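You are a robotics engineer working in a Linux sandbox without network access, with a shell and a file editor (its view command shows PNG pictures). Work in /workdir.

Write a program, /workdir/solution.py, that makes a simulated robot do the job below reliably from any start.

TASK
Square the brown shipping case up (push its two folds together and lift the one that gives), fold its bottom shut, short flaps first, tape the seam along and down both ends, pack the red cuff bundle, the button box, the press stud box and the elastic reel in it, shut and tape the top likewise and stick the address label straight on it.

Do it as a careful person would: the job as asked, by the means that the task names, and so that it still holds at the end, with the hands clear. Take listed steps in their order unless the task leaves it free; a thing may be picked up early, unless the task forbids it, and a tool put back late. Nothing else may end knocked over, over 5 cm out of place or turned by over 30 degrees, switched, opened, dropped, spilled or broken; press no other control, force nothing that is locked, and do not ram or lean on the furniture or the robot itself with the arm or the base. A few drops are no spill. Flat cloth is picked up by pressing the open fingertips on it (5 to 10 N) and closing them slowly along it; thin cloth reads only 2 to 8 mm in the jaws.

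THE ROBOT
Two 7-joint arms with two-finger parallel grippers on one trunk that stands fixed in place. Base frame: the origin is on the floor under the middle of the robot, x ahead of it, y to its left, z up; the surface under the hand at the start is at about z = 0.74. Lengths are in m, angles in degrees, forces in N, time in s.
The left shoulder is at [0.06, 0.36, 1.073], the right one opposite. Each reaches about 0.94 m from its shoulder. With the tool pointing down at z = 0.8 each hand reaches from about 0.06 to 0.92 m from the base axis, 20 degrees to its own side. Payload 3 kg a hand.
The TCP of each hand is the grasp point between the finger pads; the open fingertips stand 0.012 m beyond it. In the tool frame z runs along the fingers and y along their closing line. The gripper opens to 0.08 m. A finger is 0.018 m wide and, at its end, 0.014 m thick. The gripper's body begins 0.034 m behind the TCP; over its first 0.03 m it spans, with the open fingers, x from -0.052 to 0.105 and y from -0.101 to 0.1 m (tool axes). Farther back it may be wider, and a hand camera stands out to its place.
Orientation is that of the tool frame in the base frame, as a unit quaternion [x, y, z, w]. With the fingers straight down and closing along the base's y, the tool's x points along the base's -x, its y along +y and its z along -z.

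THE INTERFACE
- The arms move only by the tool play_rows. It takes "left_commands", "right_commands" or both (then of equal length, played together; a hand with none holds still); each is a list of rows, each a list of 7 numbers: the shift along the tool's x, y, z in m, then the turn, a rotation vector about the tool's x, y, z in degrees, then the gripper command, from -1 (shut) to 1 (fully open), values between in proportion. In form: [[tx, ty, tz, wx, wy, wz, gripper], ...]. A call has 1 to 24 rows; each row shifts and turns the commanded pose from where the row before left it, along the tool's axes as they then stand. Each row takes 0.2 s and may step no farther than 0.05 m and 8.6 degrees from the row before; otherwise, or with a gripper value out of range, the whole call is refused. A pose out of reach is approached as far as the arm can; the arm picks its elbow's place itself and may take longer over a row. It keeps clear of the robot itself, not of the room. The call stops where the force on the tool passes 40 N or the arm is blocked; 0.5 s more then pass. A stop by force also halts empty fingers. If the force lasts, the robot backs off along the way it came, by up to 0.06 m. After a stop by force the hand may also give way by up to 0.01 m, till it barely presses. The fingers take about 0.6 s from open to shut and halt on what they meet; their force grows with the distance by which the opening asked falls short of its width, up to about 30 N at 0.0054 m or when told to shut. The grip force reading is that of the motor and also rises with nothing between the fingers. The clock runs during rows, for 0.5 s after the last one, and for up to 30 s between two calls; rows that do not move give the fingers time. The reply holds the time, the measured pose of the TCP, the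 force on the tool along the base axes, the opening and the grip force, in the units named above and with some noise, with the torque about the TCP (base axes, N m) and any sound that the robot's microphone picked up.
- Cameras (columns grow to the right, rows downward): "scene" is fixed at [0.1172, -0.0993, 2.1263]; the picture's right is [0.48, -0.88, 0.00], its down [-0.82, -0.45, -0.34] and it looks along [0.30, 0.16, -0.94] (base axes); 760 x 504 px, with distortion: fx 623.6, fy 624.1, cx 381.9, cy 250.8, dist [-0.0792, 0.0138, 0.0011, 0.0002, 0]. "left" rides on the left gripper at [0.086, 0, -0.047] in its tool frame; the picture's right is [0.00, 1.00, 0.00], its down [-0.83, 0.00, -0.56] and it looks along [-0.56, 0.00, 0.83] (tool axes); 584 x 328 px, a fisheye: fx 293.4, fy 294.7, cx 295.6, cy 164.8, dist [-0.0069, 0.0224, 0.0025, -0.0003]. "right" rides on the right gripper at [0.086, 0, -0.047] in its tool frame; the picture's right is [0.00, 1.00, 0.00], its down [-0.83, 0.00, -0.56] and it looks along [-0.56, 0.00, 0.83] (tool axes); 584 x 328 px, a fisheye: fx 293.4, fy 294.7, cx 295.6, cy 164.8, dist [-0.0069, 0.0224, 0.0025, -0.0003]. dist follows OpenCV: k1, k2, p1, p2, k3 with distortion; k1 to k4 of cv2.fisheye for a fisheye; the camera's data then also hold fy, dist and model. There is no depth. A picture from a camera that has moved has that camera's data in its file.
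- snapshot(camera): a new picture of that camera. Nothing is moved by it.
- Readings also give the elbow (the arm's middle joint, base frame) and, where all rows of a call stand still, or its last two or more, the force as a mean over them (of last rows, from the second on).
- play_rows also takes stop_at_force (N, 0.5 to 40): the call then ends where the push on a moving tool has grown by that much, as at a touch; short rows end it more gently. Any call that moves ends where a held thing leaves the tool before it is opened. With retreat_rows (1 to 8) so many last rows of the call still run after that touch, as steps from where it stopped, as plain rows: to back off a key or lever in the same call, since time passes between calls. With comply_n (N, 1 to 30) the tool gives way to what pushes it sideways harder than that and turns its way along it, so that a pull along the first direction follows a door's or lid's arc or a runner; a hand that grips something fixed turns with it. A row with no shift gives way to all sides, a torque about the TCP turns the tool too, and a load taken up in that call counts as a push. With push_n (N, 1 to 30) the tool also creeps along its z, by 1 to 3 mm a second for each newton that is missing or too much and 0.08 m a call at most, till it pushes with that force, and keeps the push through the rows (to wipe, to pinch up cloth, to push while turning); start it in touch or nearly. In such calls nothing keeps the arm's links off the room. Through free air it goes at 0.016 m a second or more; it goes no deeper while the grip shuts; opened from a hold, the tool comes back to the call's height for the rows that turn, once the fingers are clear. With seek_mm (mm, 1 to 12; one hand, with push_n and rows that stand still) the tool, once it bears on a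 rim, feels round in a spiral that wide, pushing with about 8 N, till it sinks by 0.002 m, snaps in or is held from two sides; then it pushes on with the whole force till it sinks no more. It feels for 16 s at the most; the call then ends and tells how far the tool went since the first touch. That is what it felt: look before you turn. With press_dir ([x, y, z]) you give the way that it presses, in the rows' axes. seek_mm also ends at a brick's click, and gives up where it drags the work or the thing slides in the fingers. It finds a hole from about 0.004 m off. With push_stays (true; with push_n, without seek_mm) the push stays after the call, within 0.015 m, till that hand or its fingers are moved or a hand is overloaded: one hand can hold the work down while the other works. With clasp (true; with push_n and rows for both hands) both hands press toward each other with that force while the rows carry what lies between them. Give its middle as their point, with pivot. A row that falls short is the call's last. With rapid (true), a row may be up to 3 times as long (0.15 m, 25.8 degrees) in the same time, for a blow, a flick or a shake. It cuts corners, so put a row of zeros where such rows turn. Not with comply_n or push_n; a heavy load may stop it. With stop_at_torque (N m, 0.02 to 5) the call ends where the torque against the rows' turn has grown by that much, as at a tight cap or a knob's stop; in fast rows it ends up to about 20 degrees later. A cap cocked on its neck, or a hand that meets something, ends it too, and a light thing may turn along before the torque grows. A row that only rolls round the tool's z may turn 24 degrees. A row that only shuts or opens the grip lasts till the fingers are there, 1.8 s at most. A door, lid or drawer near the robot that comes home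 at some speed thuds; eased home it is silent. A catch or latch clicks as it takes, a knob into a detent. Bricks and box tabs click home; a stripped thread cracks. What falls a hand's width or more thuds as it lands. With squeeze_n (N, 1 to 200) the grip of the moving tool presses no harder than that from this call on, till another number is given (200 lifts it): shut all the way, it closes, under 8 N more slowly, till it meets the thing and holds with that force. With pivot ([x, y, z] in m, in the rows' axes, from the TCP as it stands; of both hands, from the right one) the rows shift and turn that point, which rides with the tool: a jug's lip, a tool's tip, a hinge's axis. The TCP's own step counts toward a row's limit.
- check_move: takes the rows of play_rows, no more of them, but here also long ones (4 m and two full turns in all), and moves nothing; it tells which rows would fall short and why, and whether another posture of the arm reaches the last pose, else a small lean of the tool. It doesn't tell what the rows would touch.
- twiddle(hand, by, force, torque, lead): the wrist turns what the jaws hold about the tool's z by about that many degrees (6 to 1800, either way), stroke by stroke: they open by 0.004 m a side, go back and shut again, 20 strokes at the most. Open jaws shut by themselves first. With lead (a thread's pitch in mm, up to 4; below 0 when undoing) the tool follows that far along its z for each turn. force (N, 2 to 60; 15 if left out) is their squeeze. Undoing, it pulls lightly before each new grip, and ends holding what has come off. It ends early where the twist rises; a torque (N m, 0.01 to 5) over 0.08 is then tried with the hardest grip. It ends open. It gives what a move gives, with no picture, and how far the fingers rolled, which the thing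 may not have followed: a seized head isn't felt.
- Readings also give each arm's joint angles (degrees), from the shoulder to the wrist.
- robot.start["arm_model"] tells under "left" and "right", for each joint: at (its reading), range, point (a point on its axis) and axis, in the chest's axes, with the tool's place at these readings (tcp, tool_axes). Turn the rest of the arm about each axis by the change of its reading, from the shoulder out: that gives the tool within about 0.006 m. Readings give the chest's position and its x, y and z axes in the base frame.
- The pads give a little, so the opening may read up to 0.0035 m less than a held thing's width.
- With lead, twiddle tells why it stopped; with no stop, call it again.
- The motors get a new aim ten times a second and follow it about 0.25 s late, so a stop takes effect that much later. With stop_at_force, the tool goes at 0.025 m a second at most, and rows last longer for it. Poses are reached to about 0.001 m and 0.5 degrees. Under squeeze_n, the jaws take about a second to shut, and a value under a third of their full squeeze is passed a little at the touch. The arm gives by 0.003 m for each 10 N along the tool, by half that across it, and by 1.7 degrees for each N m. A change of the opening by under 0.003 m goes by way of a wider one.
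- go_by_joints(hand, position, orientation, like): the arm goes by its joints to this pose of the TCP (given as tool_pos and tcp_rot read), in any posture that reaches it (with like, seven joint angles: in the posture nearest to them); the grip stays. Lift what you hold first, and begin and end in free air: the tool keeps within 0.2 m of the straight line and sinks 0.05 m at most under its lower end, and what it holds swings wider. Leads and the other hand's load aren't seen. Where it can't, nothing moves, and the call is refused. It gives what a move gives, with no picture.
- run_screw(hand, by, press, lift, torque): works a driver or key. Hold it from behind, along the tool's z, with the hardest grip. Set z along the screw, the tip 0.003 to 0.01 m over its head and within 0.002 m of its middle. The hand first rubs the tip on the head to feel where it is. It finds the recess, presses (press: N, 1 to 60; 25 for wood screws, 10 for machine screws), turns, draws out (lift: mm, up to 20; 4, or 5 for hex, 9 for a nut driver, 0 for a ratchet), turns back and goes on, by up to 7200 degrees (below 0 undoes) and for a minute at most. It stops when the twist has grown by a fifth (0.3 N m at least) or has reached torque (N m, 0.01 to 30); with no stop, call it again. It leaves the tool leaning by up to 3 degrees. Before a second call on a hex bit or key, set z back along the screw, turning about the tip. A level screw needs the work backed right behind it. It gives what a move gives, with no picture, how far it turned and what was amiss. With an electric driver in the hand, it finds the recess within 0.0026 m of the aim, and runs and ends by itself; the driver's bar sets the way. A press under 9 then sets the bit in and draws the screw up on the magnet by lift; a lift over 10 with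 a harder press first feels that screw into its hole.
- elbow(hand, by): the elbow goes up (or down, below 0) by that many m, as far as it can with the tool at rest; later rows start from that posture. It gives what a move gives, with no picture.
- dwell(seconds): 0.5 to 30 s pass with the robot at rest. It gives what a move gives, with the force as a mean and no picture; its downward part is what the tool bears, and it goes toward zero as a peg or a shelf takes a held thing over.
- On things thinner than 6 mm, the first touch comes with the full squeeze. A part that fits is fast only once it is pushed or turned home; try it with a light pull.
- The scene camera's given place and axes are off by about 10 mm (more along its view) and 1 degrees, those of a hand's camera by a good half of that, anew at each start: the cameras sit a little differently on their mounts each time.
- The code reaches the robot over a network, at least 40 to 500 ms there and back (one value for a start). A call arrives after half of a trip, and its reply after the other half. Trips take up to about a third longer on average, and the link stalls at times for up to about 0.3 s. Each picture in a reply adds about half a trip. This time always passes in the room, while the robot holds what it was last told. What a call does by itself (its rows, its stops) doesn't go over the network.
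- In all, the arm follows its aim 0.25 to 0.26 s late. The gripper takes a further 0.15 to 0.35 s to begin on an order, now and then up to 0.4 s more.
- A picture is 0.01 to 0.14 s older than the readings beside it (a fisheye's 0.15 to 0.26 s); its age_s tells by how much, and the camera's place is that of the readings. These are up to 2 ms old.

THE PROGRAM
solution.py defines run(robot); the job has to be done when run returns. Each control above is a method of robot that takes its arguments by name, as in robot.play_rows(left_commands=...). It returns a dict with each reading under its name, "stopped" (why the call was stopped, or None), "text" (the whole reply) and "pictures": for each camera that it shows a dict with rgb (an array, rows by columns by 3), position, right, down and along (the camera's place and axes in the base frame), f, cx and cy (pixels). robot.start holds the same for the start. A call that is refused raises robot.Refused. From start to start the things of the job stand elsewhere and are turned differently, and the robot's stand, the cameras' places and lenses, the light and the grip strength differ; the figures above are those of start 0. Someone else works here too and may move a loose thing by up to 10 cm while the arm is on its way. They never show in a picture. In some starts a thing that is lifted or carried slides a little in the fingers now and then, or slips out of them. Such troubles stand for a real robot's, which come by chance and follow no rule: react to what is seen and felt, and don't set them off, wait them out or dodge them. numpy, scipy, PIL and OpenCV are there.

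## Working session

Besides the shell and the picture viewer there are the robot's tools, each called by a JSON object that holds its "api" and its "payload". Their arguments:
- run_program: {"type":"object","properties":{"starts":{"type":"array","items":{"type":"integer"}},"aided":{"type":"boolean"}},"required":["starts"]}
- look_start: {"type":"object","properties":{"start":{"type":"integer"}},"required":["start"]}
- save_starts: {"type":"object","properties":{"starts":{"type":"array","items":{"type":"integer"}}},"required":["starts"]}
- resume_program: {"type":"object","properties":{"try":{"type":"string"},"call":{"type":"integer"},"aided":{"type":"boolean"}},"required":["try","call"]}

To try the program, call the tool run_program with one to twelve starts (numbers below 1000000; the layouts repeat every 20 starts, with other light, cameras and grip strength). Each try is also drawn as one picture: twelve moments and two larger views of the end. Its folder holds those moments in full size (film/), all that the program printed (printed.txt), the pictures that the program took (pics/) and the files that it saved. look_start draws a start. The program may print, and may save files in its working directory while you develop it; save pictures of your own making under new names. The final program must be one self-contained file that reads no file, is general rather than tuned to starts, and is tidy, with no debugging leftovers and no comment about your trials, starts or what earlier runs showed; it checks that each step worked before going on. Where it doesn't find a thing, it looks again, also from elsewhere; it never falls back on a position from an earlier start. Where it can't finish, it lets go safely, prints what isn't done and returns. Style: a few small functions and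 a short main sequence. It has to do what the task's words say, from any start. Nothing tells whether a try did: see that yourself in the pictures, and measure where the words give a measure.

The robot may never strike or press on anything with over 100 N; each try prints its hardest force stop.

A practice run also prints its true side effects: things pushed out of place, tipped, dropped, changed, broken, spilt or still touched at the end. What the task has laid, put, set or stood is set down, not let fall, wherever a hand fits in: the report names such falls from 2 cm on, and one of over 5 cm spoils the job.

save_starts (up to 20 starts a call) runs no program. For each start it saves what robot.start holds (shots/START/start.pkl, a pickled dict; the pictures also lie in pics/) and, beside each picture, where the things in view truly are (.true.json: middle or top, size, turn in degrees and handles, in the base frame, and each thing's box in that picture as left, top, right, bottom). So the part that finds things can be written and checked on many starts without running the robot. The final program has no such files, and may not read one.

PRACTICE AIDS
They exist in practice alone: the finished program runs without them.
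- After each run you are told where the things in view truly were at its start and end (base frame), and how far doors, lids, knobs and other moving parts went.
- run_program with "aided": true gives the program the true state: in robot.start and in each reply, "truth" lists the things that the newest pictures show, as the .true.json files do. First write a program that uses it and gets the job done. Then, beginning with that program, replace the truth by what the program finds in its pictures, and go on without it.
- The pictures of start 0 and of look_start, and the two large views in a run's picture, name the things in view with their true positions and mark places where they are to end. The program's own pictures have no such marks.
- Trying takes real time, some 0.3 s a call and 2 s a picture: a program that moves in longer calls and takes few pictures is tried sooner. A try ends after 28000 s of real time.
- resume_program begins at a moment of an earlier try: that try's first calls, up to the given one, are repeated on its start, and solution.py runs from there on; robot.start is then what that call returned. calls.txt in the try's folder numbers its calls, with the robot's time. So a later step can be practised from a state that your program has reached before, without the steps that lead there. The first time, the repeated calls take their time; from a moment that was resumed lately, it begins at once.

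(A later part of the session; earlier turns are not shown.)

{"api": "run_program", "payload": {"starts": [60,62,64,65,67,69,70,71,72,73,75,78], "aided": true}}

```text
start 60: the program ran to its end; ended at 282 s after 121 calls; force stops 0; side effects: none; picture: runs/050_start60/film.png
truly, at the start (base frame, m): brown shipping case middle [0.533, 0.014, 0.742], turned -86.0 degrees; red cuff bundle middle [0.605, 0.292, 0.762], turned -173.0 degrees; brown shipping case inside top [0.488, 0.01, 0.818], turned -86.0 degrees; button box middle [0.593, 0.42, 0.762], turned -89.0 degrees; press stud box middle [0.509, 0.412, 0.764], turned -81.0 degrees; elastic reel middle [0.52, 0.277, 0.766], turned -175.0 degrees; address label middle [0.751, -0.3, 0.815], turned -90.0 degrees; brown shipping case back wall middle [0.543, -0.136, 0.751], turned to 178.0 degrees (shut 90.0, open 0.0); brown shipping case back top flap middle [0.632, -0.13, 0.751], turned to 0.0 degrees (shut 90.0, open 0.0); brown shipping case back bottom flap middle [0.454, -0.142, 0.751], turned to 0.0 degrees (shut 90.0, open 0.0); brown shipping case front top flap middle [0.621, 0.02, 0.742], turned to 0.0 degrees (shut 90.0, open 0.0); brown shipping case left wall middle [0.53, 0.049, 0.748], turned to 2.0 degrees (shut 90.0, open 0.0); brown shipping case front bottom flap middle [0.444, 0.007, 0.742], turned to 0.0 degrees (shut 90.0, open 0.0); grey trims tray middle [0.558, 0.346, 0.748], turned -175.0 degrees; brown shipping case left top flap middle [0.615, 0.055, 0.748], turned to 0.0 degrees (shut 90.0, open 0.0); brown shipping case left bottom flap middle [0.445, 0.043, 0.748], turned to 0.0 degrees (shut 90.0, open 0.0)
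truly, at the end (base frame, m): brown shipping case middle [0.504, 0.05, 0.866], turned -149.0 degrees; red cuff bundle middle [0.605, 0.292, 0.762], turned -173.0 degrees; brown shipping case inside top [0.543, -0.016, 0.911], turned -149.0 degrees; button box middle [0.593, 0.42, 0.762], turned -89.0 degrees; press stud box middle [0.509, 0.412, 0.764], turned -81.0 degrees; elastic reel middle [0.52, 0.277, 0.766], turned -175.0 degrees; address label middle [0.751, -0.3, 0.815], turned -90.0 degrees; red tape gun middle [0.548, -0.464, 0.769], turned 0.0 degrees; brown shipping case back bottom flap middle [0.582, -0.096, 0.953], turned to -18.1 degrees (shut 90.0, open 0.0); brown shipping case front bottom flap middle [0.496, 0.064, 0.952], turned to -24.4 degrees (shut 90.0, open 0.0); grey trims tray middle [0.558, 0.346, 0.748], turned -175.0 degrees; brown shipping case right bottom flap middle [0.477, -0.057, 0.917], turned to 84.7 degrees (shut 90.0, open 0.0); brown shipping case back wall middle [0.576, -0.086, 0.866], turned to 93.1 degrees (shut 90.0, open 0.0); brown shipping case right wall middle [0.444, -0.074, 0.866], turned to 86.9 degrees (shut 90.0, open 0.0)
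truly, parts that move: brown shipping case back wall turns from 90 (shut) to 0 (open) degrees: 178 at the start, 45 to 178 on the way, 93.1 at the end; brown shipping case back top flap turns from 90 (shut) to 0 (open) degrees: 0 at the start, -1.4 to 1.2 on the way, 1.2 at the end; brown shipping case back bottom flap turns from 90 (shut) to 0 (open) degrees: 0 at the start, -102.2 to 0.4 on the way, -18.1 at the end; brown shipping case front top flap turns from 90 (shut) to 0 (open) degrees: 0 at the start, 0 to 3.7 on the way, 2.8 at the end; brown shipping case left wall turns from 90 (shut) to 0 (open) degrees: 2 at the start, 2 to 135 on the way, 86.9 at the end; brown shipping case front bottom flap turns from 90 (shut) to 0 (open) degrees: 0 at the start, -104.7 to 0.2 on the way, -24.4 at the end; brown shipping case left top flap turns from 90 (shut) to 0 (open) degrees: 0 at the start, -1.4 to 0 on the way, -1.1 at the end; brown shipping case left bottom flap turns from 90 (shut) to 0 (open) degrees: 0 at the start, 0 to 138.1 on the way, 82.7 at the end
Trying to fold the bottom shut: a pose was out of reach
Trying to fold the bottom shut: a pose was out of reach
Trying to fold the bottom shut: a pose was out of reach
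Not done: fold the bottom shut, tape the bottom, turn the case over, open the top, pack the red cuff bundle, pack the button box, pack the press stud box, pack the elastic reel, fold the top shut, tape the top, stick the address label on

start 62: the program ran to its end; ended at 1487 s after 593 calls; force stops 1, the hardest at 40 N; side effects: none; picture: runs/050_start62/film.png
truly, at the start (base frame, m): brown shipping case middle [0.454, 0.087, 0.742], turned -54.0 degrees; red cuff bundle middle [0.48, 0.381, 0.762], turned 73.0 degrees; brown shipping case inside top [0.418, 0.061, 0.818], turned -54.0 degrees; button box middle [0.602, 0.34, 0.762], turned 157.0 degrees; press stud box middle [0.629, 0.421, 0.764], turned 165.0 degrees; elastic reel middle [0.501, 0.465, 0.766], turned 71.0 degrees; address label middle [0.713, -0.165, 0.815], turned -55.0 degrees; brown shipping case back wall middle [0.542, -0.034, 0.751], turned to 178.0 degrees (shut 90.0, open 0.0); brown shipping case back bottom flap middle [0.47, -0.086, 0.751], turned to 0.0 degrees (shut 90.0, open 0.0); brown shipping case left wall middle [0.433, 0.116, 0.748], turned to 2.0 degrees (shut 90.0, open 0.0); brown shipping case front bottom flap middle [0.382, 0.035, 0.742], turned to 0.0 degrees (shut 90.0, open 0.0); brown shipping case back top flap middle [0.614, 0.018, 0.751], turned to 0.0 degrees (shut 90.0, open 0.0); brown shipping case left bottom flap middle [0.365, 0.066, 0.748], turned to 0.0 degrees (shut 90.0, open 0.0); brown shipping case front top flap middle [0.526, 0.139, 0.742], turned to 0.0 degrees (shut 90.0, open 0.0); brown shipping case left top flap middle [0.502, 0.165, 0.748], turned to 0.0 degrees (shut 90.0, open 0.0); grey trims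 tray middle [0.549, 0.402, 0.748], turned 71.0 degrees
truly, at the end (base frame, m): brown shipping case middle [0.529, 0.078, 0.792], turned 15.0 degrees; address label middle [0.699, -0.168, 0.814], turned -50.0 degrees; red tape gun middle [0.53, -0.356, 0.769], turned 1.0 degrees; grey trims tray middle [0.549, 0.402, 0.748], turned 71.0 degrees
truly, parts that move: brown shipping case back wall turns from 90 (shut) to 0 (open) degrees: 178 at the start, 45 to 178 on the way, 90.1 at the end; brown shipping case back bottom flap turns from 90 (shut) to 0 (open) degrees: 0 at the start, -102.9 to 90.3 on the way, 90 at the end; brown shipping case left wall turns from 90 (shut) to 0 (open) degrees: 2 at the start, 2 to 135 on the way, 89.9 at the end; brown shipping case front bottom flap turns from 90 (shut) to 0 (open) degrees: 0 at the start, -104.5 to 90.3 on the way, 90 at the end; brown shipping case back top flap turns from 90 (shut) to 0 (open) degrees: 0 at the start, -117.7 to 90.3 on the way, 90 at the end; brown shipping case left bottom flap turns from 90 (shut) to 0 (open) degrees: 0 at the start, -1.1 to 140.9 on the way, 89.7 at the end; brown shipping case front top flap turns from 90 (shut) to 0 (open) degrees: 0 at the start, -115.8 to 90.3 on the way, 90.3 at the end; brown shipping case left top flap turns from 90 (shut) to 0 (open) degrees: 0 at the start, -112.3 to 136.4 on the way, 90 at the end
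Trying to open the case and stand it up: stopped in row 10 (left hand): the force on the tool passed its limit at 40 N (the readings are from after the stop); the commanded pose is now the measured one
Trying to stick the address label on: stopped in row 7 (right hand): the held thing left the tool; the commanded pose is now the measured one
Trying to stick the address label on: stopped in row 7 (right hand): the held thing left the tool; the commanded pose is now the measured one
Trying to stick the address label on: stopped in row 6 (right hand): the held thing left the tool; the commanded pose is now the measured one
Not done: stick the address label on

start 64: the program ran to its end; ended at 1586 s after 746 calls; force stops 0; side effects: none; picture: runs/050_start64/film.png
truly, at the start (base frame, m): brown shipping case middle [0.559, -0.027, 0.742], turned -106.0 degrees; red cuff bundle middle [0.593, 0.218, 0.762], turned 156.0 degrees; brown shipping case inside top [0.516, -0.014, 0.818], turned -106.0 degrees; button box middle [0.65, 0.333, 0.762], turned -120.0 degrees; press stud box middle [0.574, 0.37, 0.764], turned -112.0 degrees; elastic reel middle [0.513, 0.25, 0.766], turned 154.0 degrees; address label middle [0.716, -0.269, 0.815], turned -69.0 degrees; brown shipping case back top flap middle [0.602, -0.196, 0.751], turned to 0.0 degrees (shut 90.0, open 0.0); brown shipping case back wall middle [0.517, -0.171, 0.751], turned to 178.0 degrees (shut 90.0, open 0.0); brown shipping case right top flap middle [0.588, -0.228, 0.744], turned to -0.0 degrees (shut 90.0, open 0.0); brown shipping case right wall middle [0.507, -0.205, 0.744], turned to 2.0 degrees (shut 90.0, open 0.0); grey trims tray middle [0.581, 0.289, 0.748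], turned 154.0 degrees; label feeder middle [0.74, -0.26, 0.777], turned -69.0 degrees; brown shipping case back bottom flap middle [0.431, -0.146, 0.751], turned to 0.0 degrees (shut 90.0, open 0.0); brown shipping case right bottom flap middle [0.425, -0.181, 0.744], turned to -0.0 degrees (shut 90.0, open 0.0); brown shipping case front top flap middle [0.644, -0.052, 0.742], turned to 0.0 degrees (shut 90.0, open 0.0)
truly, at the end (base frame, m): brown shipping case middle [0.527, 0.012, 0.792], turned 15.0 degrees; address label middle [0.722, -0.262, 0.815], turned -66.0 degrees; red tape gun middle [0.517, -0.456, 0.769], turned -1.0 degrees; grey trims tray middle [0.581, 0.289, 0.748], turned 154.0 degrees; brown shipping case back top flap middle [0.557, -0.099, 0.843], turned to 89.9 degrees (shut 90.0, open 0.0)
truly, parts that move: brown shipping case back top flap turns from 90 (shut) to 0 (open) degrees: 0 at the start, -113.7 to 90.3 on the way, 89.9 at the end; brown shipping case back wall turns from 90 (shut) to 0 (open) degrees: 178 at the start, 50.5 to 178 on the way, 90.2 at the end; brown shipping case right top flap turns from 90 (shut) to 0 (open) degrees: -0 at the start, -111 to 136.4 on the way, 89.9 at the end; brown shipping case right wall turns from 90 (shut) to 0 (open) degrees: 2 at the start, 2 to 90.5 on the way, 89.8 at the end; brown shipping case back bottom flap turns from 90 (shut) to 0 (open) degrees: 0 at the start, -103.4 to 90.3 on the way, 90 at the end; brown shipping case right bottom flap turns from 90 (shut) to 0 (open) degrees: -0 at the start, -1.4 to 139.5 on the way, 89.7 at the end; brown shipping case front top flap turns from 90 (shut) to 0 (open) degrees: 0 at the start, -116.6 to 90.3 on the way, 90.2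 at the end; brown shipping case left wall turns from 90 (shut) to 0 (open) degrees: 2 at the start, 2 to 129.5 on the way, 89.8 at the end
Trying to tape the bottom: the tape did not go down the end
Trying to tape the bottom: the tape gun slipped from the fingers
Trying to fold the top shut: a pose was out of reach
Trying to stick the address label on: stopped in row 7 (right hand): the held thing left the tool; the commanded pose is now the measured one
Trying to stick the address label on: stopped in row 6 (right hand): the held thing left the tool; the commanded pose is now the measured one
Trying to stick the address label on: stopped in row 7 (right hand): the held thing left the tool; the commanded pose is now the measured one
Not done: stick the address label on

start 65: the program ran to its end; ended at 1092 s after 462 calls; force stops 0; side effects: none; picture: runs/050_start65/film.png
truly, at the start (base frame, m): brown shipping case middle [0.459, -0.061, 0.742], turned -95.0 degrees; red cuff bundle middle [0.417, 0.316, 0.762], turned -4.0 degrees; brown shipping case inside top [0.414, -0.058, 0.818], turned -95.0 degrees; button box middle [0.403, 0.189, 0.762], turned 80.0 degrees; press stud box middle [0.488, 0.18, 0.764], turned 88.0 degrees; elastic reel middle [0.503, 0.314, 0.766], turned -6.0 degrees; address label middle [0.744, -0.197, 0.815], turned -90.0 degrees; label feeder middle [0.77, -0.197, 0.777], turned -90.0 degrees; grey trims tray middle [0.453, 0.254, 0.748], turned -6.0 degrees; brown shipping case back top flap middle [0.535, -0.218, 0.751], turned to 0.0 degrees (shut 90.0, open 0.0); brown shipping case front top flap middle [0.547, -0.068, 0.742], turned to 0.0 degrees (shut 90.0, open 0.0); brown shipping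 case left top flap middle [0.546, -0.033, 0.748], turned to 0.0 degrees (shut 90.0, open 0.0); shipping case leaflet middle [0.774, 0.164, 0.873], turned -82.0 degrees; brown shipping case back wall middle [0.446, -0.211, 0.751], turned to 178.0 degrees (shut 90.0, open 0.0); brown shipping case left wall middle [0.461, -0.026, 0.748], turned to 2.0 degrees (shut 90.0, open 0.0); brown shipping case left bottom flap middle [0.377, -0.019, 0.748], turned to 0.0 degrees (shut 90.0, open 0.0)
truly, at the end (base frame, m): brown shipping case middle [0.581, -0.065, 0.792], turned -154.0 degrees; elastic reel middle [0.562, -0.028, 0.765], turned 37.0 degrees; address label middle [0.744, -0.197, 0.815], turned -90.0 degrees; red tape gun middle [0.513, -0.034, 0.931], turned -138.0 degrees; brown shipping case back top flap middle [0.529, 0.038, 0.843], turned to 90.3 degrees (shut 90.0, open 0.0); brown shipping case right top flap middle [0.481, -0.029, 0.839], turned to 90.0 degrees (shut 90.0, open 0.0); brown shipping case front top flap middle [0.564, -0.031, 0.843], turned to 90.3 degrees (shut 90.0, open 0.0); brown shipping case left top flap middle [0.613, 0.036, 0.839], turned to 90.0 degrees (shut 90.0, open 0.0); brown shipping case back wall middle [0.513, 0.073, 0.792], turned to 90.2 degrees (shut 90.0, open 0.0); brown shipping case right wall middle [0.446, -0.045, 0.792], turned to 89.8 degrees (shut 90.0, open 0.0); brown shipping case left wall middle [0.647, 0.053, 0.792], turned to 89.8 degrees (shut 90.0, open 0.0); grey trims tray middle [0.452, 0.254, 0.748], turned -6.0 degrees; shipping case leaflet middle [0.776, 0.165, 0.873], turned -81.0 degrees; label feeder middle [0.77, -0.197, 0.777], turned -90.0 degrees
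truly, parts that move: brown shipping case back top flap turns from 90 (shut) to 0 (open) degrees: 0 at the start, -123.6 to 90.3 on the way, 90.3 at the end; brown shipping case front top flap turns from 90 (shut) to 0 (open) degrees: 0 at the start, -115.5 to 90.3 on the way, 90.3 at the end; brown shipping case left top flap turns from 90 (shut) to 0 (open) degrees: 0 at the start, -111.1 to 136.5 on the way, 90 at the end; brown shipping case back wall turns from 90 (shut) to 0 (open) degrees: 178 at the start, 45 to 178 on the way, 90.2 at the end; brown shipping case left wall turns from 90 (shut) to 0 (open) degrees: 2 at the start, 2 to 135 on the way, 89.8 at the end; brown shipping case left bottom flap turns from 90 (shut) to 0 (open) degrees: 0 at the start, 0 to 139.9 on the way, 89.7 at the end; brown shipping case back bottom flap turns from 90 (shut) to 0 (open) degrees: 0 at the start, -102.8 to 90.3 on the way, 90 at the end; brown shipping case front bottom flap turns from 90 (shut) to 0 (open) degrees: 0 at the start, -106 to 90.3 on the way, 90 at the end
Trying to pack the elastic reel: the elastic reel is not where I saw it
Trying to tape the top: a pose was out of reach
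Trying to tape the top: stopped in row 2 (right hand): the held thing left the tool; the commanded pose is now the measured one
Trying to tape the top: a pose was out of reach
Not done: tape the top, stick the address label on

start 67: the program ran to its end; ended at 317 s after 119 calls; force stops 0; side effects: none; picture: runs/050_start67/film.png
truly, at the start (base frame, m): brown shipping case middle [0.504, -0.179, 0.742], turned -78.0 degrees; red cuff bundle middle [0.62, 0.134, 0.762], turned -101.0 degrees; brown shipping case inside top [0.461, -0.189, 0.818], turned -78.0 degrees; button box middle [0.495, 0.162, 0.762], turned -17.0 degrees; press stud box middle [0.476, 0.08, 0.764], turned -9.0 degrees; elastic reel middle [0.607, 0.048, 0.766], turned -103.0 degrees; address label middle [0.788, -0.35, 0.815], turned -97.0 degrees; brown shipping case back wall middle [0.537, -0.326, 0.751], turned to 178.0 degrees (shut 90.0, open 0.0); brown shipping case back top flap middle [0.623, -0.307, 0.751], turned to 0.0 degrees (shut 90.0, open 0.0); brown shipping case back bottom flap middle [0.45, -0.345, 0.751], turned to 0.0 degrees (shut 90.0, open 0.0); red tape gun middle [0.607, -0.558, 0.769], turned 12.0 degrees; grey trims tray middle [0.554, 0.106, 0.748], turned -103.0 degrees; brown shipping case front top flap middle [0.591, -0.16, 0.742], turned to 0.0 degrees (shut 90.0, open 0.0); brown shipping case front bottom flap middle [0.418, -0.199, 0.742], turned to 0.0 degrees (shut 90.0, open 0.0); brown shipping case left wall middle [0.497, -0.145, 0.748], turned to 2.0 degrees (shut 90.0, open 0.0); label feeder middle [0.813, -0.353, 0.777], turned -97.0 degrees
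truly, at the end (base frame, m): brown shipping case middle [0.54, -0.22, 0.866], turned -49.0 degrees; red cuff bundle middle [0.602, 0.137, 0.762], turned -105.0 degrees; brown shipping case inside top [0.598, -0.17, 0.911], turned -49.0 degrees; button box middle [0.479, 0.175, 0.762], turned -21.0 degrees; press stud box middle [0.454, 0.094, 0.764], turned -13.0 degrees; elastic reel middle [0.583, 0.053, 0.766], turned -107.0 degrees; address label middle [0.788, -0.35, 0.815], turned -97.0 degrees; brown shipping case front bottom flap middle [0.515, -0.241, 0.937], turned to -57.9 degrees (shut 90.0, open 0.0); brown shipping case right bottom flap middle [0.647, -0.225, 0.917], turned to 84.2 degrees (shut 90.0, open 0.0); brown shipping case right wall middle [0.672, -0.254, 0.866], turned to 89.4 degrees (shut 90.0, open 0.0); brown shipping case left bottom flap middle [0.549, -0.115, 0.917], turned to 84.8 degrees (shut 90.0, open 0.0); red tape gun middle [0.607, -0.558, 0.769], turned 12.0 degrees; brown shipping case front top flap middle [0.54, -0.22, 0.778], turned to 0.4 degrees (shut 90.0, open 0.0); brown shipping case back bottom flap middle [0.681, -0.099, 0.938], turned to -57.2 degrees (shut 90.0, open 0.0); brown shipping case right top flap middle [0.671, -0.254, 0.782], turned to 0.8 degrees (shut 90.0, open 0.0); brown shipping case left wall middle [0.525, -0.086, 0.866], turned to 89.4 degrees (shut 90.0, open 0.0)
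truly, parts that move: brown shipping case back wall turns from 90 (shut) to 0 (open) degrees: 178 at the start, 51.6 to 178 on the way, 90.6 at the end; brown shipping case back top flap turns from 90 (shut) to 0 (open) degrees: 0 at the start, -0.6 to 7.1 on the way, 1 at the end; brown shipping case back bottom flap turns from 90 (shut) to 0 (open) degrees: 0 at the start, -104 to 1.1 on the way, -57.2 at the end; brown shipping case front top flap turns from 90 (shut) to 0 (open) degrees: 0 at the start, 0 to 1.4 on the way, 0.4 at the end; brown shipping case front bottom flap turns from 90 (shut) to 0 (open) degrees: 0 at the start, -105.1 to 0.1 on the way, -57.9 at the end; brown shipping case left wall turns from 90 (shut) to 0 (open) degrees: 2 at the start, 2 to 128.4 on the way, 89.4 at the end; brown shipping case left top flap turns from 90 (shut) to 0 (open) degrees: 0 at the start, -2.3 to 0 on the way, -1.3 at the end; brown shipping case left bottom flap turns from 90 (shut) to 0 (open) degrees: 0 at the start, 0 to 139.9 on the way, 84.8 at the end
Trying to fold the bottom shut: a pose was out of reach
Trying to fold the bottom shut: a pose was out of reach
Trying to fold the bottom shut: a pose was out of reach
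Not done: fold the bottom shut, tape the bottom, turn the case over, open the top, pack the red cuff bundle, pack the button box, pack the press stud box, pack the elastic reel, fold the top shut, tape the top, stick the address label on

start 69: the program ran to its end; ended at 1264 s after 574 calls; force stops 0; side effects: parcel label is still touched; picture: runs/050_start69/film.png
truly, at the start (base frame, m): red cuff bundle middle [0.454, 0.423, 0.762], turned 112.0 degrees; brown shipping case inside top [0.541, 0.203, 0.818], turned -87.0 degrees; button box middle [0.574, 0.467, 0.762], turned -164.0 degrees; press stud box middle [0.545, 0.546, 0.764], turned -156.0 degrees; elastic reel middle [0.418, 0.501, 0.766], turned 110.0 degrees; address label middle [0.764, -0.12, 0.815], turned -86.0 degrees; brown shipping case back wall middle [0.593, 0.055, 0.751], turned to 178.0 degrees (shut 90.0, open 0.0); brown shipping case back bottom flap middle [0.505, 0.051, 0.751], turned to 0.0 degrees (shut 90.0, open 0.0); brown shipping case back top flap middle [0.682, 0.06, 0.751], turned to 0.0 degrees (shut 90.0, open 0.0); grey trims tray middle [0.494, 0.482, 0.748], turned 110.0 degrees; brown shipping case left bottom flap middle [0.499, 0.236, 0.748], turned to 0.0 degrees (shut 90.0, open 0.0); brown shipping case front bottom flap middle [0.497, 0.201, 0.742], turned to 0.0 degrees (shut 90.0, open 0.0); label feeder middle [0.79, -0.118, 0.777], turned -86.0 degrees; brown shipping case left wall middle [0.584, 0.24, 0.748], turned to 2.0 degrees (shut 90.0, open 0.0); brown shipping case front top flap middle [0.675, 0.209, 0.742], turned to 0.0 degrees (shut 90.0, open 0.0); brown shipping case left top flap middle [0.669, 0.244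, 0.748], turned to 0.0 degrees (shut 90.0, open 0.0)
truly, at the end (base frame, m): brown shipping case middle [0.569, 0.174, 0.792], turned 15.0 degrees; address label middle [0.49, -0.404, 1.075], turned 90.0 degrees; red tape gun middle [0.545, -0.326, 0.769], turned -3.0 degrees; grey trims tray middle [0.494, 0.482, 0.748], turned 110.0 degrees; brown shipping case front top flap middle [0.579, 0.137, 0.843], turned to 90.3 degrees (shut 90.0, open 0.0)
truly, parts that move: brown shipping case back wall turns from 90 (shut) to 0 (open) degrees: 178 at the start, 45 to 178 on the way, 90.1 at the end; brown shipping case back bottom flap turns from 90 (shut) to 0 (open) degrees: 0 at the start, -103.5 to 90.3 on the way, 90 at the end; brown shipping case back top flap turns from 90 (shut) to 0 (open) degrees: 0 at the start, -117 to 90.3 on the way, 90.1 at the end; brown shipping case left bottom flap turns from 90 (shut) to 0 (open) degrees: 0 at the start, 0 to 139.9 on the way, 89.7 at the end; brown shipping case front bottom flap turns from 90 (shut) to 0 (open) degrees: 0 at the start, -105.9 to 90.3 on the way, 90 at the end; brown shipping case left wall turns from 90 (shut) to 0 (open) degrees: 2 at the start, 2 to 135 on the way, 89.9 at the end; brown shipping case front top flap turns from 90 (shut) to 0 (open) degrees: 0 at the start, -116 to 90.3 on the way, 90.3 at the end; brown shipping case left top flap turns from 90 (shut) to 0 (open) degrees: 0 at the start, -110.6 to 136.4 on the way, 90 at the end
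Trying to fold the bottom shut: a pose was out of reach
Trying to stick the address label on: the fingers missed the address label
Trying to stick the address label on: the address label is not where I saw it
Trying to stick the address label on: there is no room for the case
Not done: stick the address label on

start 70: the program ran to its end; ended at 1186 s after 545 calls; force stops 0; side effects: parcel label is still touched; picture: runs/050_start70/film.png
truly, at the start (base frame, m): brown shipping case middle [0.432, -0.054, 0.742], turned -67.0 degrees; red cuff bundle middle [0.519, 0.288, 0.762], turned -114.0 degrees; brown shipping case inside top [0.391, -0.071, 0.818], turned -67.0 degrees; button box middle [0.404, 0.344, 0.762], turned -30.0 degrees; press stud box middle [0.367, 0.267, 0.764], turned -22.0 degrees; elastic reel middle [0.488, 0.208, 0.766], turned -116.0 degrees; address label middle [0.701, -0.321, 0.815], turned -95.0 degrees; brown shipping case back top flap middle [0.572, -0.157, 0.751], turned to 0.0 degrees (shut 90.0, open 0.0); grey trims tray middle [0.449, 0.276, 0.748], turned -116.0 degrees; brown shipping case back wall middle [0.49, -0.192, 0.751], turned to 178.0 degrees (shut 90.0, open 0.0); label feeder middle [0.727, -0.324, 0.777], turned -95.0 degrees; brown shipping case front top flap middle [0.513, -0.019, 0.742], turned to 0.0 degrees (shut 90.0, open 0.0); shipping case leaflet middle [0.819, 0.039, 0.873], turned -100.0 degrees; brown shipping case left top flap middle [0.496, 0.012, 0.748], turned to 0.0 degrees (shut 90.0, open 0.0); brown shipping case back bottom flap middle [0.409, -0.227, 0.751], turned to 0.0 degrees (shut 90.0, open 0.0); brown shipping case left wall middle [0.418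, -0.021, 0.748], turned to 2.0 degrees (shut 90.0, open 0.0)
truly, at the end (base frame, m): brown shipping case middle [0.56, -0.09, 0.792], turned -165.0 degrees; address label middle [0.496, -0.4, 1.072], turned 180.0 degrees; red tape gun middle [0.481, -0.513, 0.769], turned 4.0 degrees; grey trims tray middle [0.449, 0.276, 0.748], turned -116.0 degrees; label feeder middle [0.726, -0.323, 0.777], turned -95.0 degrees
truly, parts that move: brown shipping case back top flap turns from 90 (shut) to 0 (open) degrees: 0 at the start, -115 to 90.3 on the way, 90.3 at the end; brown shipping case back wall turns from 90 (shut) to 0 (open) degrees: 178 at the start, 45.4 to 178 on the way, 90.1 at the end; brown shipping case front top flap turns from 90 (shut) to 0 (open) degrees: 0 at the start, -116.9 to 90.3 on the way, 90.2 at the end; brown shipping case left top flap turns from 90 (shut) to 0 (open) degrees: 0 at the start, -113 to 136.4 on the way, 90 at the end; brown shipping case back bottom flap turns from 90 (shut) to 0 (open) degrees: 0 at the start, -102.9 to 90.3 on the way, 90 at the end; brown shipping case left wall turns from 90 (shut) to 0 (open) degrees: 2 at the start, 2 to 134.6 on the way, 89.9 at the end; brown shipping case front bottom flap turns from 90 (shut) to 0 (open) degrees: 0 at the start, -106 to 90.3 on the way, 90 at the end; brown shipping case left bottom flap turns from 90 (shut) to 0 (open) degrees: 0 at the start, 0 to 140 on the way, 89.7 at the end
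Trying to stick the address label on: stopped in row 3 (right hand): the held thing left the tool; the commanded pose is now the measured one
Trying to stick the address label on: the address label is not where I saw it
Trying to stick the address label on: there is no room for the case
Not done: stick the address label on

start 71: the program ran to its end; ended at 1171 s after 539 calls; force stops 0; side effects: none; picture: runs/050_start71/film.png
truly, at the start (base frame, m): brown shipping case middle [0.567, -0.063, 0.742], turned -104.0 degrees; red cuff bundle middle [0.58, 0.327, 0.762], turned -37.0 degrees; brown shipping case inside top [0.523, -0.052, 0.818], turned -104.0 degrees; button box middle [0.5, 0.227, 0.762], turned 47.0 degrees; press stud box middle [0.566, 0.174, 0.764], turned 55.0 degrees; elastic reel middle [0.651, 0.279, 0.766], turned -39.0 degrees; address label middle [0.808, -0.303, 0.815], turned -85.0 degrees; brown shipping case back top flap middle [0.617, -0.23, 0.751], turned to 0.0 degrees (shut 90.0, open 0.0); brown shipping case back wall middle [0.53, -0.209, 0.751], turned to 178.0 degrees (shut 90.0, open 0.0); brown shipping case back bottom flap middle [0.444, -0.187, 0.751], turned to 0.0 degrees (shut 90.0, open 0.0); red tape gun middle [0.572, -0.458, 0.769], turned 8.0 degrees; brown shipping case front top flap middle [0.653, -0.085, 0.742], turned to 0.0 degrees (shut 90.0, open 0.0); brown shipping case left top flap middle [0.657, -0.05, 0.748], turned to 0.0 degrees (shut 90.0, open 0.0); label feeder middle [0.833, -0.301, 0.777], turned -85.0 degrees; brown shipping case left wall middle [0.575, -0.029, 0.748], turned to 2.0 degrees (shut 90.0, open 0.0); grey trims tray middle [0.576, 0.256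, 0.748], turned -39.0 degrees
truly, at the end (base frame, m): brown shipping case middle [0.543, 0.033, 0.792], turned 15.0 degrees; address label middle [0.809, -0.308, 0.816], turned -89.0 degrees; red tape gun middle [0.574, -0.463, 0.769], turned 8.0 degrees; grey trims tray middle [0.576, 0.256, 0.748], turned -39.0 degrees
truly, parts that move: brown shipping case back top flap turns from 90 (shut) to 0 (open) degrees: 0 at the start, -115.8 to 90.3 on the way, 90.1 at the end; brown shipping case back wall turns from 90 (shut) to 0 (open) degrees: 178 at the start, 50.7 to 178 on the way, 90.1 at the end; brown shipping case back bottom flap turns from 90 (shut) to 0 (open) degrees: 0 at the start, -103.9 to 90.3 on the way, 90 at the end; brown shipping case front top flap turns from 90 (shut) to 0 (open) degrees: 0 at the start, -115.8 to 90.3 on the way, 90.2 at the end; brown shipping case left top flap turns from 90 (shut) to 0 (open) degrees: 0 at the start, -111.3 to 136.4 on the way, 89.9 at the end; brown shipping case left wall turns from 90 (shut) to 0 (open) degrees: 2 at the start, 2 to 129.3 on the way, 89.9 at the end; brown shipping case front bottom flap turns from 90 (shut) to 0 (open) degrees: 0 at the start, -102.6 to 90.3 on the way, 90 at the end; brown shipping case left bottom flap turns from 90 (shut) to 0 (open) degrees: 0 at the start, 0 to 138.9 on the way, 89.7 at the end
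Trying to stick the address label on: the fingers missed the address label
Trying to stick the address label on: stopped in row 1 (right hand): the held thing left the tool; the commanded pose is now the measured one
Trying to stick the address label on: the fingers missed the address label
Not done: stick the address label on

start 72: the program ran to its end; ended at 1424 s after 673 calls; force stops 1, the hardest at 40 N; side effects: none; picture: runs/050_start72/film.png
truly, at the start (base frame, m): brown shipping case middle [0.557, 0.01, 0.742], turned -53.0 degrees; red cuff bundle middle [0.651, 0.502, 0.762], turned -79.0 degrees; brown shipping case inside top [0.522, -0.017, 0.818], turned -53.0 degrees; button box middle [0.524, 0.482, 0.762], turned 5.0 degrees; press stud box middle [0.538, 0.398, 0.764], turned 13.0 degrees; elastic reel middle [0.671, 0.418, 0.766], turned -81.0 degrees; address label middle [0.826, -0.198, 0.815], turned -55.0 degrees; brown shipping case back top flap middle [0.719, -0.056, 0.751], turned to 0.0 degrees (shut 90.0, open 0.0); brown shipping case back wall middle [0.648, -0.11, 0.751], turned to 178.0 degrees (shut 90.0, open 0.0); brown shipping case front top flap middle [0.628, 0.064, 0.742], turned to 0.0 degrees (shut 90.0, open 0.0); brown shipping case left top flap middle [0.604, 0.089, 0.748], turned to 0.0 degrees (shut 90.0, open 0.0); brown shipping case left wall middle [0.536, 0.038, 0.748], turned to 2.0 degrees (shut 90.0, open 0.0); grey trims tray middle [0.6, 0.451, 0.748], turned -81.0 degrees; brown shipping case back bottom flap middle [0.577, -0.163, 0.751], turned to 0.0 degrees (shut 90.0, open 0.0); brown shipping case front bottom flap middle [0.487, -0.044, 0.742], turned to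 0.0 degrees (shut 90.0, open 0.0); brown shipping case left bottom flap middle [0.469, -0.014, 0.748], turned to 0.0 degrees (shut 90.0, open 0.0)
truly, at the end (base frame, m): brown shipping case middle [0.587, 0.173, 0.792], turned 15.0 degrees; address label middle [0.824, -0.207, 0.815], turned -61.0 degrees; red tape gun middle [0.638, -0.375, 0.769], turned -5.0 degrees; grey trims tray middle [0.6, 0.451, 0.748], turned -81.0 degrees; brown shipping case front top flap middle [0.597, 0.136, 0.843], turned to 90.3 degrees (shut 90.0, open 0.0)
truly, parts that move: brown shipping case back top flap turns from 90 (shut) to 0 (open) degrees: 0 at the start, -112 to 90.3 on the way, 90.1 at the end; brown shipping case back wall turns from 90 (shut) to 0 (open) degrees: 178 at the start, 45 to 178 on the way, 90.1 at the end; brown shipping case front top flap turns from 90 (shut) to 0 (open) degrees: 0 at the start, -122.8 to 90.3 on the way, 90.3 at the end; brown shipping case left top flap turns from 90 (shut) to 0 (open) degrees: 0 at the start, -108.4 to 136.4 on the way, 90 at the end; brown shipping case left wall turns from 90 (shut) to 0 (open) degrees: 2 at the start, 2 to 135 on the way, 89.9 at the end; brown shipping case back bottom flap turns from 90 (shut) to 0 (open) degrees: 0 at the start, -102.5 to 90.3 on the way, 90 at the end; brown shipping case front bottom flap turns from 90 (shut) to 0 (open) degrees: 0 at the start, -105.3 to 90.3 on the way, 90 at the end; brown shipping case left bottom flap turns from 90 (shut) to 0 (open) degrees: 0 at the start, 0 to 140.3 on the way, 89.7 at the end
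Trying to open the case and stand it up: stopped in row 6 (left hand): the force on the tool passed its limit at 40 N (the readings are from after the stop); the commanded pose is now the measured one
Trying to tape the bottom: stopped in row 6 (right hand): the held thing left the tool; the commanded pose is now the measured one
Trying to tape the bottom: the tape gun is not where I saw it
Trying to stick the address label on: the fingers missed the address label
Trying to stick the address label on: stopped in row 1 (right hand): the held thing left the tool; the commanded pose is now the measured one
Trying to stick the address label on: stopped in row 6 (right hand): the held thing left the tool; the commanded pose is now the measured one
Not done: stick the address label on

start 73: the program ran to its end; ended at 824 s after 430 calls; force stops 0; side effects: red cuff bundle was let fall 3 cm into its place; picture: runs/050_start73/film.png
truly, at the start (base frame, m): brown shipping case middle [0.603, -0.003, 0.742], turned -72.0 degrees; red cuff bundle middle [0.703, 0.307, 0.762], turned -95.0 degrees; brown shipping case inside top [0.56, -0.017, 0.818], turned -72.0 degrees; button box middle [0.576, 0.323, 0.762], turned -11.0 degrees; press stud box middle [0.565, 0.238, 0.764], turned -3.0 degrees; elastic reel middle [0.699, 0.22, 0.766], turned -97.0 degrees; address label middle [0.916, -0.2, 0.815], turned -56.0 degrees; grey trims tray middle [0.64, 0.272, 0.748], turned -97.0 degrees; brown shipping case back wall middle [0.648, -0.146, 0.751], turned to 178.0 degrees (shut 90.0, open 0.0); brown shipping case right wall middle [0.659, -0.18, 0.744], turned to 2.0 degrees (shut 90.0, open 0.0); brown shipping case back bottom flap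 middle [0.564, -0.173, 0.751], turned to 0.0 degrees (shut 90.0, open 0.0); brown shipping case right bottom flap middle [0.578, -0.205, 0.744], turned to -0.0 degrees (shut 90.0, open 0.0); brown shipping case back top flap middle [0.733, -0.119, 0.751], turned to 0.0 degrees (shut 90.0, open 0.0); red tape gun middle [0.676, -0.349, 0.769], turned 9.0 degrees; brown shipping case right top flap middle [0.74, -0.154, 0.744], turned to -0.0 degrees (shut 90.0, open 0.0); brown shipping case front bottom flap middle [0.518, -0.03, 0.742], turned to 0.0 degrees (shut 90.0, open 0.0)
truly, at the end (base frame, m): brown shipping case middle [0.517, -0.039, 0.792], turned 47.0 degrees; red cuff bundle middle [0.568, -0.078, 0.763], turned -129.0 degrees; brown shipping case inside top [0.573, -0.092, 0.748], turned 47.0 degrees; button box middle [0.509, -0.136, 0.765], turned -44.0 degrees; press stud box middle [0.546, -0.073, 0.801], turned -44.0 degrees; elastic reel middle [0.597, -0.123, 0.802], turned -112.0 degrees; address label middle [0.916, -0.2, 0.815], turned -56.0 degrees; brown shipping case left top flap middle [0.474, -0.198, 0.857], turned to -62.1 degrees (shut 90.0, open 0.0); brown shipping case back top flap middle [0.655, -0.168, 0.857], turned to -68.8 degrees (shut 90.0, open 0.0); brown shipping case left wall middle [0.496, -0.174, 0.792], turned to 89.8 degrees (shut 90.0, open 0.0); red tape gun middle [0.678, -0.352, 0.769], turned 11.0 degrees; grey trims tray middle [0.64, 0.272, 0.748], turned -97.0 degrees
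truly, parts that move: brown shipping case back wall turns from 90 (shut) to 0 (open) degrees: 178 at the start, 45.2 to 178 on the way, 90.2 at the end; brown shipping case right wall turns from 90 (shut) to 0 (open) degrees: 2 at the start, 2 to 134.8 on the way, 89.8 at the end; brown shipping case back bottom flap turns from 90 (shut) to 0 (open) degrees: 0 at the start, -103.7 to 90.3 on the way, 90 at the end; brown shipping case right bottom flap turns from 90 (shut) to 0 (open) degrees: -0 at the start, -0.1 to 142.1 on the way, 89.7 at the end; brown shipping case back top flap turns from 90 (shut) to 0 (open) degrees: 0 at the start, -116.1 to 1.5 on the way, -68.8 at the end; brown shipping case right top flap turns from 90 (shut) to 0 (open) degrees: -0 at the start, -110.9 to 1.1 on the way, -61.1 at the end; brown shipping case front bottom flap turns from 90 (shut) to 0 (open) degrees: 0 at the start, -104.3 to 90.3 on the way, 90 at the end; brown shipping case left wall turns from 90 (shut) to 0 (open) degrees: 2 at the start, 2 to 134.8 on the way, 89.8 at the end
Trying to fold the top shut: I cannot make out the case
Trying to fold the top shut: I cannot make out the case
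Trying to fold the top shut: I cannot make out the case
Not done: fold the top shut, tape the top, stick the address label on

start 75: the program ran to its end; ended at 1126 s after 526 calls; force stops 1, the hardest at 40 N; side effects: parcel label is still touched; picture: runs/050_start75/film.png
truly, at the start (base frame, m): brown shipping case middle [0.522, 0.045, 0.742], turned -101.0 degrees; red cuff bundle middle [0.519, 0.424, 0.762], turned 75.0 degrees; brown shipping case inside top [0.478, 0.054, 0.818], turned -101.0 degrees; button box middle [0.642, 0.388, 0.762], turned 159.0 degrees; press stud box middle [0.666, 0.469, 0.764], turned 167.0 degrees; elastic reel middle [0.537, 0.509, 0.766], turned 73.0 degrees; address label middle [0.853, -0.194, 0.815], turned -78.0 degrees; brown shipping case back wall middle [0.494, -0.102, 0.751], turned to 178.0 degrees (shut 90.0, open 0.0); brown shipping case back bottom flap middle [0.407, -0.085, 0.751], turned to 0.0 degrees (shut 90.0, open 0.0); grey trims tray middle [0.587, 0.448, 0.748], turned 73.0 degrees; brown shipping case back top flap middle [0.581, -0.119, 0.751], turned to 0.0 degrees (shut 90.0, open 0.0); brown shipping case front bottom flap middle [0.435, 0.062, 0.742], turned to 0.0 degrees (shut 90.0, open 0.0); brown shipping case left wall middle [0.529, 0.08, 0.748], turned to 2.0 degrees (shut 90.0, open 0.0); brown shipping case left bottom flap middle [0.445, 0.096, 0.748], turned to 0.0 degrees (shut 90.0, open 0.0); brown shipping case front top flap middle [0.609, 0.029, 0.742], turned to 0.0 degrees (shut 90.0, open 0.0); brown shipping case left top flap middle [0.612, 0.064, 0.748], turned to 0.0 degrees (shut 90.0, open 0.0)
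truly, at the end (base frame, m): brown shipping case middle [0.598, 0.181, 0.792], turned 0.0 degrees; address label middle [0.509, -0.423, 1.075], turned -180.0 degrees; red tape gun middle [0.606, -0.362, 0.769], turned 28.0 degrees; grey trims tray middle [0.587, 0.448, 0.748], turned 73.0 degrees; brown shipping case front top flap middle [0.598, 0.143, 0.843], turned to 90.3 degrees (shut 90.0, open 0.0); brown shipping case left top flap middle [0.524, 0.104, 0.839], turned to 90.0 degrees (shut 90.0, open 0.0)
truly, parts that move: brown shipping case back wall turns from 90 (shut) to 0 (open) degrees: 178 at the start, 45 to 178 on the way, 90.1 at the end; brown shipping case back bottom flap turns from 90 (shut) to 0 (open) degrees: 0 at the start, -104.3 to 90.3 on the way, 90 at the end; brown shipping case back top flap turns from 90 (shut) to 0 (open) degrees: 0 at the start, -113.8 to 90.3 on the way, 90.1 at the end; brown shipping case front bottom flap turns from 90 (shut) to 0 (open) degrees: 0 at the start, -104.5 to 90.3 on the way, 90 at the end; brown shipping case left wall turns from 90 (shut) to 0 (open) degrees: 2 at the start, 2 to 135 on the way, 89.9 at the end; brown shipping case left bottom flap turns from 90 (shut) to 0 (open) degrees: 0 at the start, 0 to 141.7 on the way, 89.7 at the end; brown shipping case front top flap turns from 90 (shut) to 0 (open) degrees: 0 at the start, -118 to 90.3 on the way, 90.3 at the end; brown shipping case left top flap turns from 90 (shut) to 0 (open) degrees: 0 at the start, -110.1 to 136.4 on the way, 90 at the end
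Trying to tape the top: stopped in row 1 (right hand): the force on the tool passed its limit at 40 N (the readings are from after the stop); the commanded pose is now the measured one
Trying to stick the address label on: stopped in row 3 (right hand): the held thing left the tool; the commanded pose is now the measured one
Trying to stick the address label on: the fingers missed the address label
Trying to stick the address label on: stopped (right hand): the held thing left the tool; the commanded pose is now the measured one
Not done: stick the address label on

start 78: the program ran to its end; ended at 1040 s after 454 calls; force stops 0; side effects: none; picture: runs/050_start78/film.png
truly, at the start (base frame, m): brown shipping case middle [0.509, -0.11, 0.742], turned -73.0 degrees; red cuff bundle middle [0.614, 0.259, 0.762], turned -4.0 degrees; brown shipping case inside top [0.467, -0.123, 0.818], turned -73.0 degrees; button box middle [0.599, 0.132, 0.762], turned 80.0 degrees; press stud box middle [0.684, 0.122, 0.764], turned 88.0 degrees; elastic reel middle [0.7, 0.256, 0.766], turned -6.0 degrees; address label middle [0.798, -0.282, 0.815], turned -110.0 degrees; brown shipping case back wall middle [0.553, -0.254, 0.751], turned to 178.0 degrees (shut 90.0, open 0.0); brown shipping case back bottom flap middle [0.468, -0.28, 0.751], turned to 0.0 degrees (shut 90.0, open 0.0); grey trims tray middle [0.649, 0.197, 0.748], turned -6.0 degrees; brown shipping case back top flap middle [0.638, -0.228, 0.751], turned to 0.0 degrees (shut 90.0, open 0.0); brown shipping case front bottom flap middle [0.424, -0.136, 0.742], turned to 0.0 degrees (shut 90.0, open 0.0); brown shipping case left wall middle [0.499, -0.077, 0.748], turned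 to 2.0 degrees (shut 90.0, open 0.0); brown shipping case left bottom flap middle [0.418, -0.101, 0.748], turned to 0.0 degrees (shut 90.0, open 0.0); brown shipping case front top flap middle [0.594, -0.084, 0.742], turned to 0.0 degrees (shut 90.0, open 0.0); brown shipping case left top flap middle [0.58, -0.052, 0.748], turned to 0.0 degrees (shut 90.0, open 0.0)
truly, at the end (base frame, m): brown shipping case middle [0.5, -0.111, 0.792], turned 165.0 degrees; red cuff bundle middle [0.596, -0.044, 0.765], turned 164.0 degrees; brown shipping case inside top [0.521, -0.037, 0.748], turned 165.0 degrees; button box middle [0.599, 0.132, 0.762], turned 80.0 degrees; press stud box middle [0.684, 0.122, 0.764], turned 88.0 degrees; elastic reel middle [0.7, 0.256, 0.766], turned -6.0 degrees; address label middle [0.798, -0.282, 0.815], turned -110.0 degrees; brown shipping case front top flap middle [0.491, -0.146, 0.856], turned to -70.5 degrees (shut 90.0, open 0.0); red tape gun middle [0.572, -0.547, 0.769], turned -4.0 degrees
truly, parts that move: brown shipping case back wall turns from 90 (shut) to 0 (open) degrees: 178 at the start, 51.1 to 178 on the way, 90.3 at the end; brown shipping case back bottom flap turns from 90 (shut) to 0 (open) degrees: 0 at the start, -103.5 to 90.3 on the way, 90 at the end; brown shipping case back top flap turns from 90 (shut) to 0 (open) degrees: 0 at the start, -113.3 to 7.7 on the way, -67.6 at the end; brown shipping case front bottom flap turns from 90 (shut) to 0 (open) degrees: 0 at the start, -104.6 to 90.3 on the way, 90 at the end; brown shipping case left wall turns from 90 (shut) to 0 (open) degrees: 2 at the start, 2 to 128.9 on the way, 89.7 at the end; brown shipping case left bottom flap turns from 90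 (shut) to 0 (open) degrees: 0 at the start, 0 to 141.3 on the way, 89.7 at the end; brown shipping case front top flap turns from 90 (shut) to 0 (open) degrees: 0 at the start, -117.9 to 1.6 on the way, -70.5 at the end; brown shipping case left top flap turns from 90 (shut) to 0 (open) degrees: 0 at the start, -111.2 to 0 on the way, -62.9 at the end
Trying to tape the bottom: the tape did not go down the end
Trying to pack the button box: the button box is not where I saw it
Trying to pack the button box: the button box is not where I saw it
Trying to pack the button box: the button box is not where I saw it
Not done: pack the button box, pack the press stud box, pack the elastic reel, fold the top shut, tape the top, stick the address label on
```

```bash
cd /workdir
for s in 60 67 69 64; do echo == $s; grep -n "reach" runs/050_start$s/trace.txt | cut -c1-420; done; cat runs/050_start60/log.txt
```

```text
== 60
138:114 272s fold:1231<fold_shut:1246 l [0.505 0.062 0.987] F[-1.4  0.6  0.4] T0.06 g0.0793 m46 r [ 0.634 -0.067  0.988] F[ 1.  -1.9 -0.9] T0.06 g0.0801 m72 left hand out of reach, approached as far as the arm can: row 17 (row 17: the arm would meet the other arm; short by 0.006 m and 0.0 degrees)
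139:TROUBLE Trying to fold the bottom shut: a pose was out of reach ['fold_shut:1246', 'fold:1231', 'move:474'] call 114
141:116 275s rise:510<let_go:1040 l [0.505 0.061 1.058] F[-0.8  0.7 -0.7] T0.03 g0.0793 m52 r [ 0.635 -0.068  1.07 ] F[ 0.4  0.2 -1.3] T0.02 g0.0801 m78 left hand out of reach, approached as far as the arm can: row 1 (row 1: the arm would meet the other arm; short by 0.017 m and 0.0 degrees)
142:TROUBLE Trying to fold the bottom shut: a pose was out of reach ['recover:1496', 'let_go:1040', 'rise:510', 'move:474'] call 116
143:117 276s rise:510<let_go:1040 l [0.505 0.061 1.072] F[-1.1 -0.3 -0.1] T0.02 g0.0793 m53 r [ 0.634 -0.067  1.091] F[-0.4  0.7 -0.7] T0.01 g0.0801 m80 left hand out of reach, approached as far as the arm can: row 1 (row 1: the arm would meet the other arm; short by 0.012 m and 0.0 degrees)
144:TROUBLE Trying to fold the bottom shut: a pose was out of reach ['recover:1496', 'let_go:1040', 'rise:510', 'move:474'] call 117
== 67
145:113 306s fold:1230<fold_shut:1246 l [ 0.715 -0.056  1.009] F[ 0.1  0.1 -0.1] T0.03 g0.08 m22 r [ 0.471 -0.281  1.002] F[-0.7 -0.7  0.6] T0.06 g0.08 m17 left hand out of reach, approached as far as the arm can: row 8 (row 8: the arm is stretched; short by 0.012 m and 0.0 degrees)
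146:TROUBLE Trying to fold the bottom shut: a pose was out of reach ['fold_shut:1246', 'fold:1230', 'move:474'] call 113
147:114 307s let_go:1039<recover:1496 l [ 0.715 -0.054  1.012] F[ 0.1 -0.1 -0.3] T0.03 g0.08 m23 r [ 0.469 -0.282  1.012] F[ 0.1  0.2 -0.1] T0.05 g0.08 m17 left hand out of reach, approached as far as the arm can: row 1 (row 1: the arm is stretched; short by 0.007 m and 0.0 degrees)
148:TROUBLE Trying to fold the bottom shut: a pose was out of reach ['recover:1496', 'let_go:1039', 'move:474'] call 114
149:115 308s let_go:1039<recover:1496 l [ 0.715 -0.051  1.022] F[-0.8 -0.7 -0.3] T0.03 g0.08 m24 r [ 0.466 -0.287  1.03 ] F[-0.2  0.1  0.4] T0.02 g0.08 m18 left hand out of reach, approached as far as the arm can: row 2 (row 2: the arm is stretched; short by 0.011 m and 0.0 degrees)
150:TROUBLE Trying to fold the bottom shut: a pose was out of reach ['recover:1496', 'let_go:1039', 'move:474'] call 115
== 69
138:114 278s fold:1231<fold_shut:1246 l [0.484 0.061 0.987] F[-1.8  1.7 -0.2] T0.05 g0.0799 m43 r [ 0.664 -0.039  0.987] F[ 1.3 -0.7  0.3] T0.05 g0.0801 m64 left hand out of reach, approached as far as the arm can: row 15 (row 15: the arm would meet the other arm; short by 0.005 m and 0.0 degrees)
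139:TROUBLE Trying to fold the bottom shut: a pose was out of reach ['fold_shut:1246', 'fold:1231', 'move:474'] call 114
309:247 572s inspect:1610<<lambda>:1520 r [0.703 0.061 1.099] F[-0.9 -0.3  0.2] T0.04 g0.0518 m24 right hand out of reach, approached as far as the arm can: row 3 (row 3: the arm is stretched; short by 0.031 m and 0.0 degrees)
310:  no end view a pose was out of reach
632:500 1132s inspect:1610<<lambda>:1520 r [0.718 0.068 1.046] F[0.4 0.5 0.2] T0.01 g0.0518 m23 right hand out of reach, approached as far as the arm can: row 4 (row 4: the arm is stretched; short by 0.026 m and 0.0 degrees)
633:  no end view a pose was out of reach
== 64
654:505 1085s fold:1231<fold_shut:1246 l [0.455 0.038 0.912] F[-1.5  1.5  0.3] T0.02 g0.0797 m18 r [ 0.632 -0.068  0.913] F[ 1.1  0.  -0.9] T0.06 g0.08 m67 left hand out of reach, approached as far as the arm can: row 15 (row 15: the arm would meet the other arm; short by 0.004 m and 0.0 degrees)
655:TROUBLE Trying to fold the top shut: a pose was out of reach ['fold_shut:1246', 'fold:1231', 'move:474'] call 505
#0 open the case and stand it up (call 0, t 0)
  best of 1092: [  0.4713  -0.0057 -86.125 ] 9 cpu 1
  refit shipping case tint 1.00 [ 0.003  -0.0008 -0.    ]
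  refit shipping case tint 0.99 [-0.0041  0.0128 -1.    ]
  best of 966: [   0.5637   -0.0207 -105.    ] 13 cpu 1
  refit shipping case tint 0.98 [-0.0019  0.0017 -0.125 ]
    fit look_at_folds [   0.559   -0.024 -106.25    15.5  ] 0.98
  best of 252: [   0.5587   -0.0237 -106.25  ] 16 cpu 0
#1 square the case (call 57, t 118)
    fit measure [   0.558   -0.037 -102.5     92.   ] 0.94
    edges [97.  0.  1. -8. -1.] 0.53
  case [   0.5557   -0.0319 -102.875 ] skew 97 flaps 0 -4 moved 9 err [-1.6399 -0.1184] 0.1 |  babof=-7.7 rw=97.1
#2 fold the bottom shut (call 75, t 157)
  best of 732: [ 0.586   0.0018 45.    ] 11 cpu 4
  best of 16: ('right', 180, 180, 180) 15 cpu 0
    fit measure [ 0.582 -0.014 38.25  97.062] 0.91
    edges [87. -4.  0.  0. -5.] 0.50
  case [ 0.5766 -0.0107 45.375 ] skew 87 flaps -2 -2 moved 16 err [-1.5043 -0.2553] 0.4 |  babof=-7.7 baw=92.4 ftf=3.3
    fit measure [ 0.573 -0.006 45.125 87.312] 0.82
    edges [ 88.  -1.   1. -55. -54.] 0.49
  case [ 0.5711 -0.0048 45.625 ] skew 88 flaps 0 -55 moved 8 err [-1.185   0.7643] 0.6 |  babof=-55.5 fbof=-57 lw=87.8
    fit measure [ 0.572 -0.003 45.375 88.062] 0.82
    edges [ 89.  82.  85. -57. -55.] 0.61
  case [ 0.5719 -0.0042 45.5   ] skew 89 flaps 84 -56 moved 1 err [0.1353 0.3082] -0.5 |  babof=-55.4 fbof=-56.9 lbof=83.6 rbof=85.6 baw=90.8 ftf=2.4
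TROUBLE Trying to fold the bottom shut: a pose was out of reach ['fold_shut:1246', 'fold:1231', 'move:474'] call 114
TROUBLE Trying to fold the bottom shut: a pose was out of reach ['recover:1496', 'let_go:1040', 'rise:510', 'move:474'] call 116
TROUBLE Trying to fold the bottom shut: a pose was out of reach ['recover:1496', 'let_go:1040', 'rise:510', 'move:474'] call 117
SAID Not done: fold the bottom shut, tape the bottom, turn the case over, open the top, pack the red cuff bundle, pack the button box, pack the press stud box, pack the elastic reel, fold the top shut, tape the top, stick the address label on  call 120
end 120 282.2 grip 0.0 0.2
```

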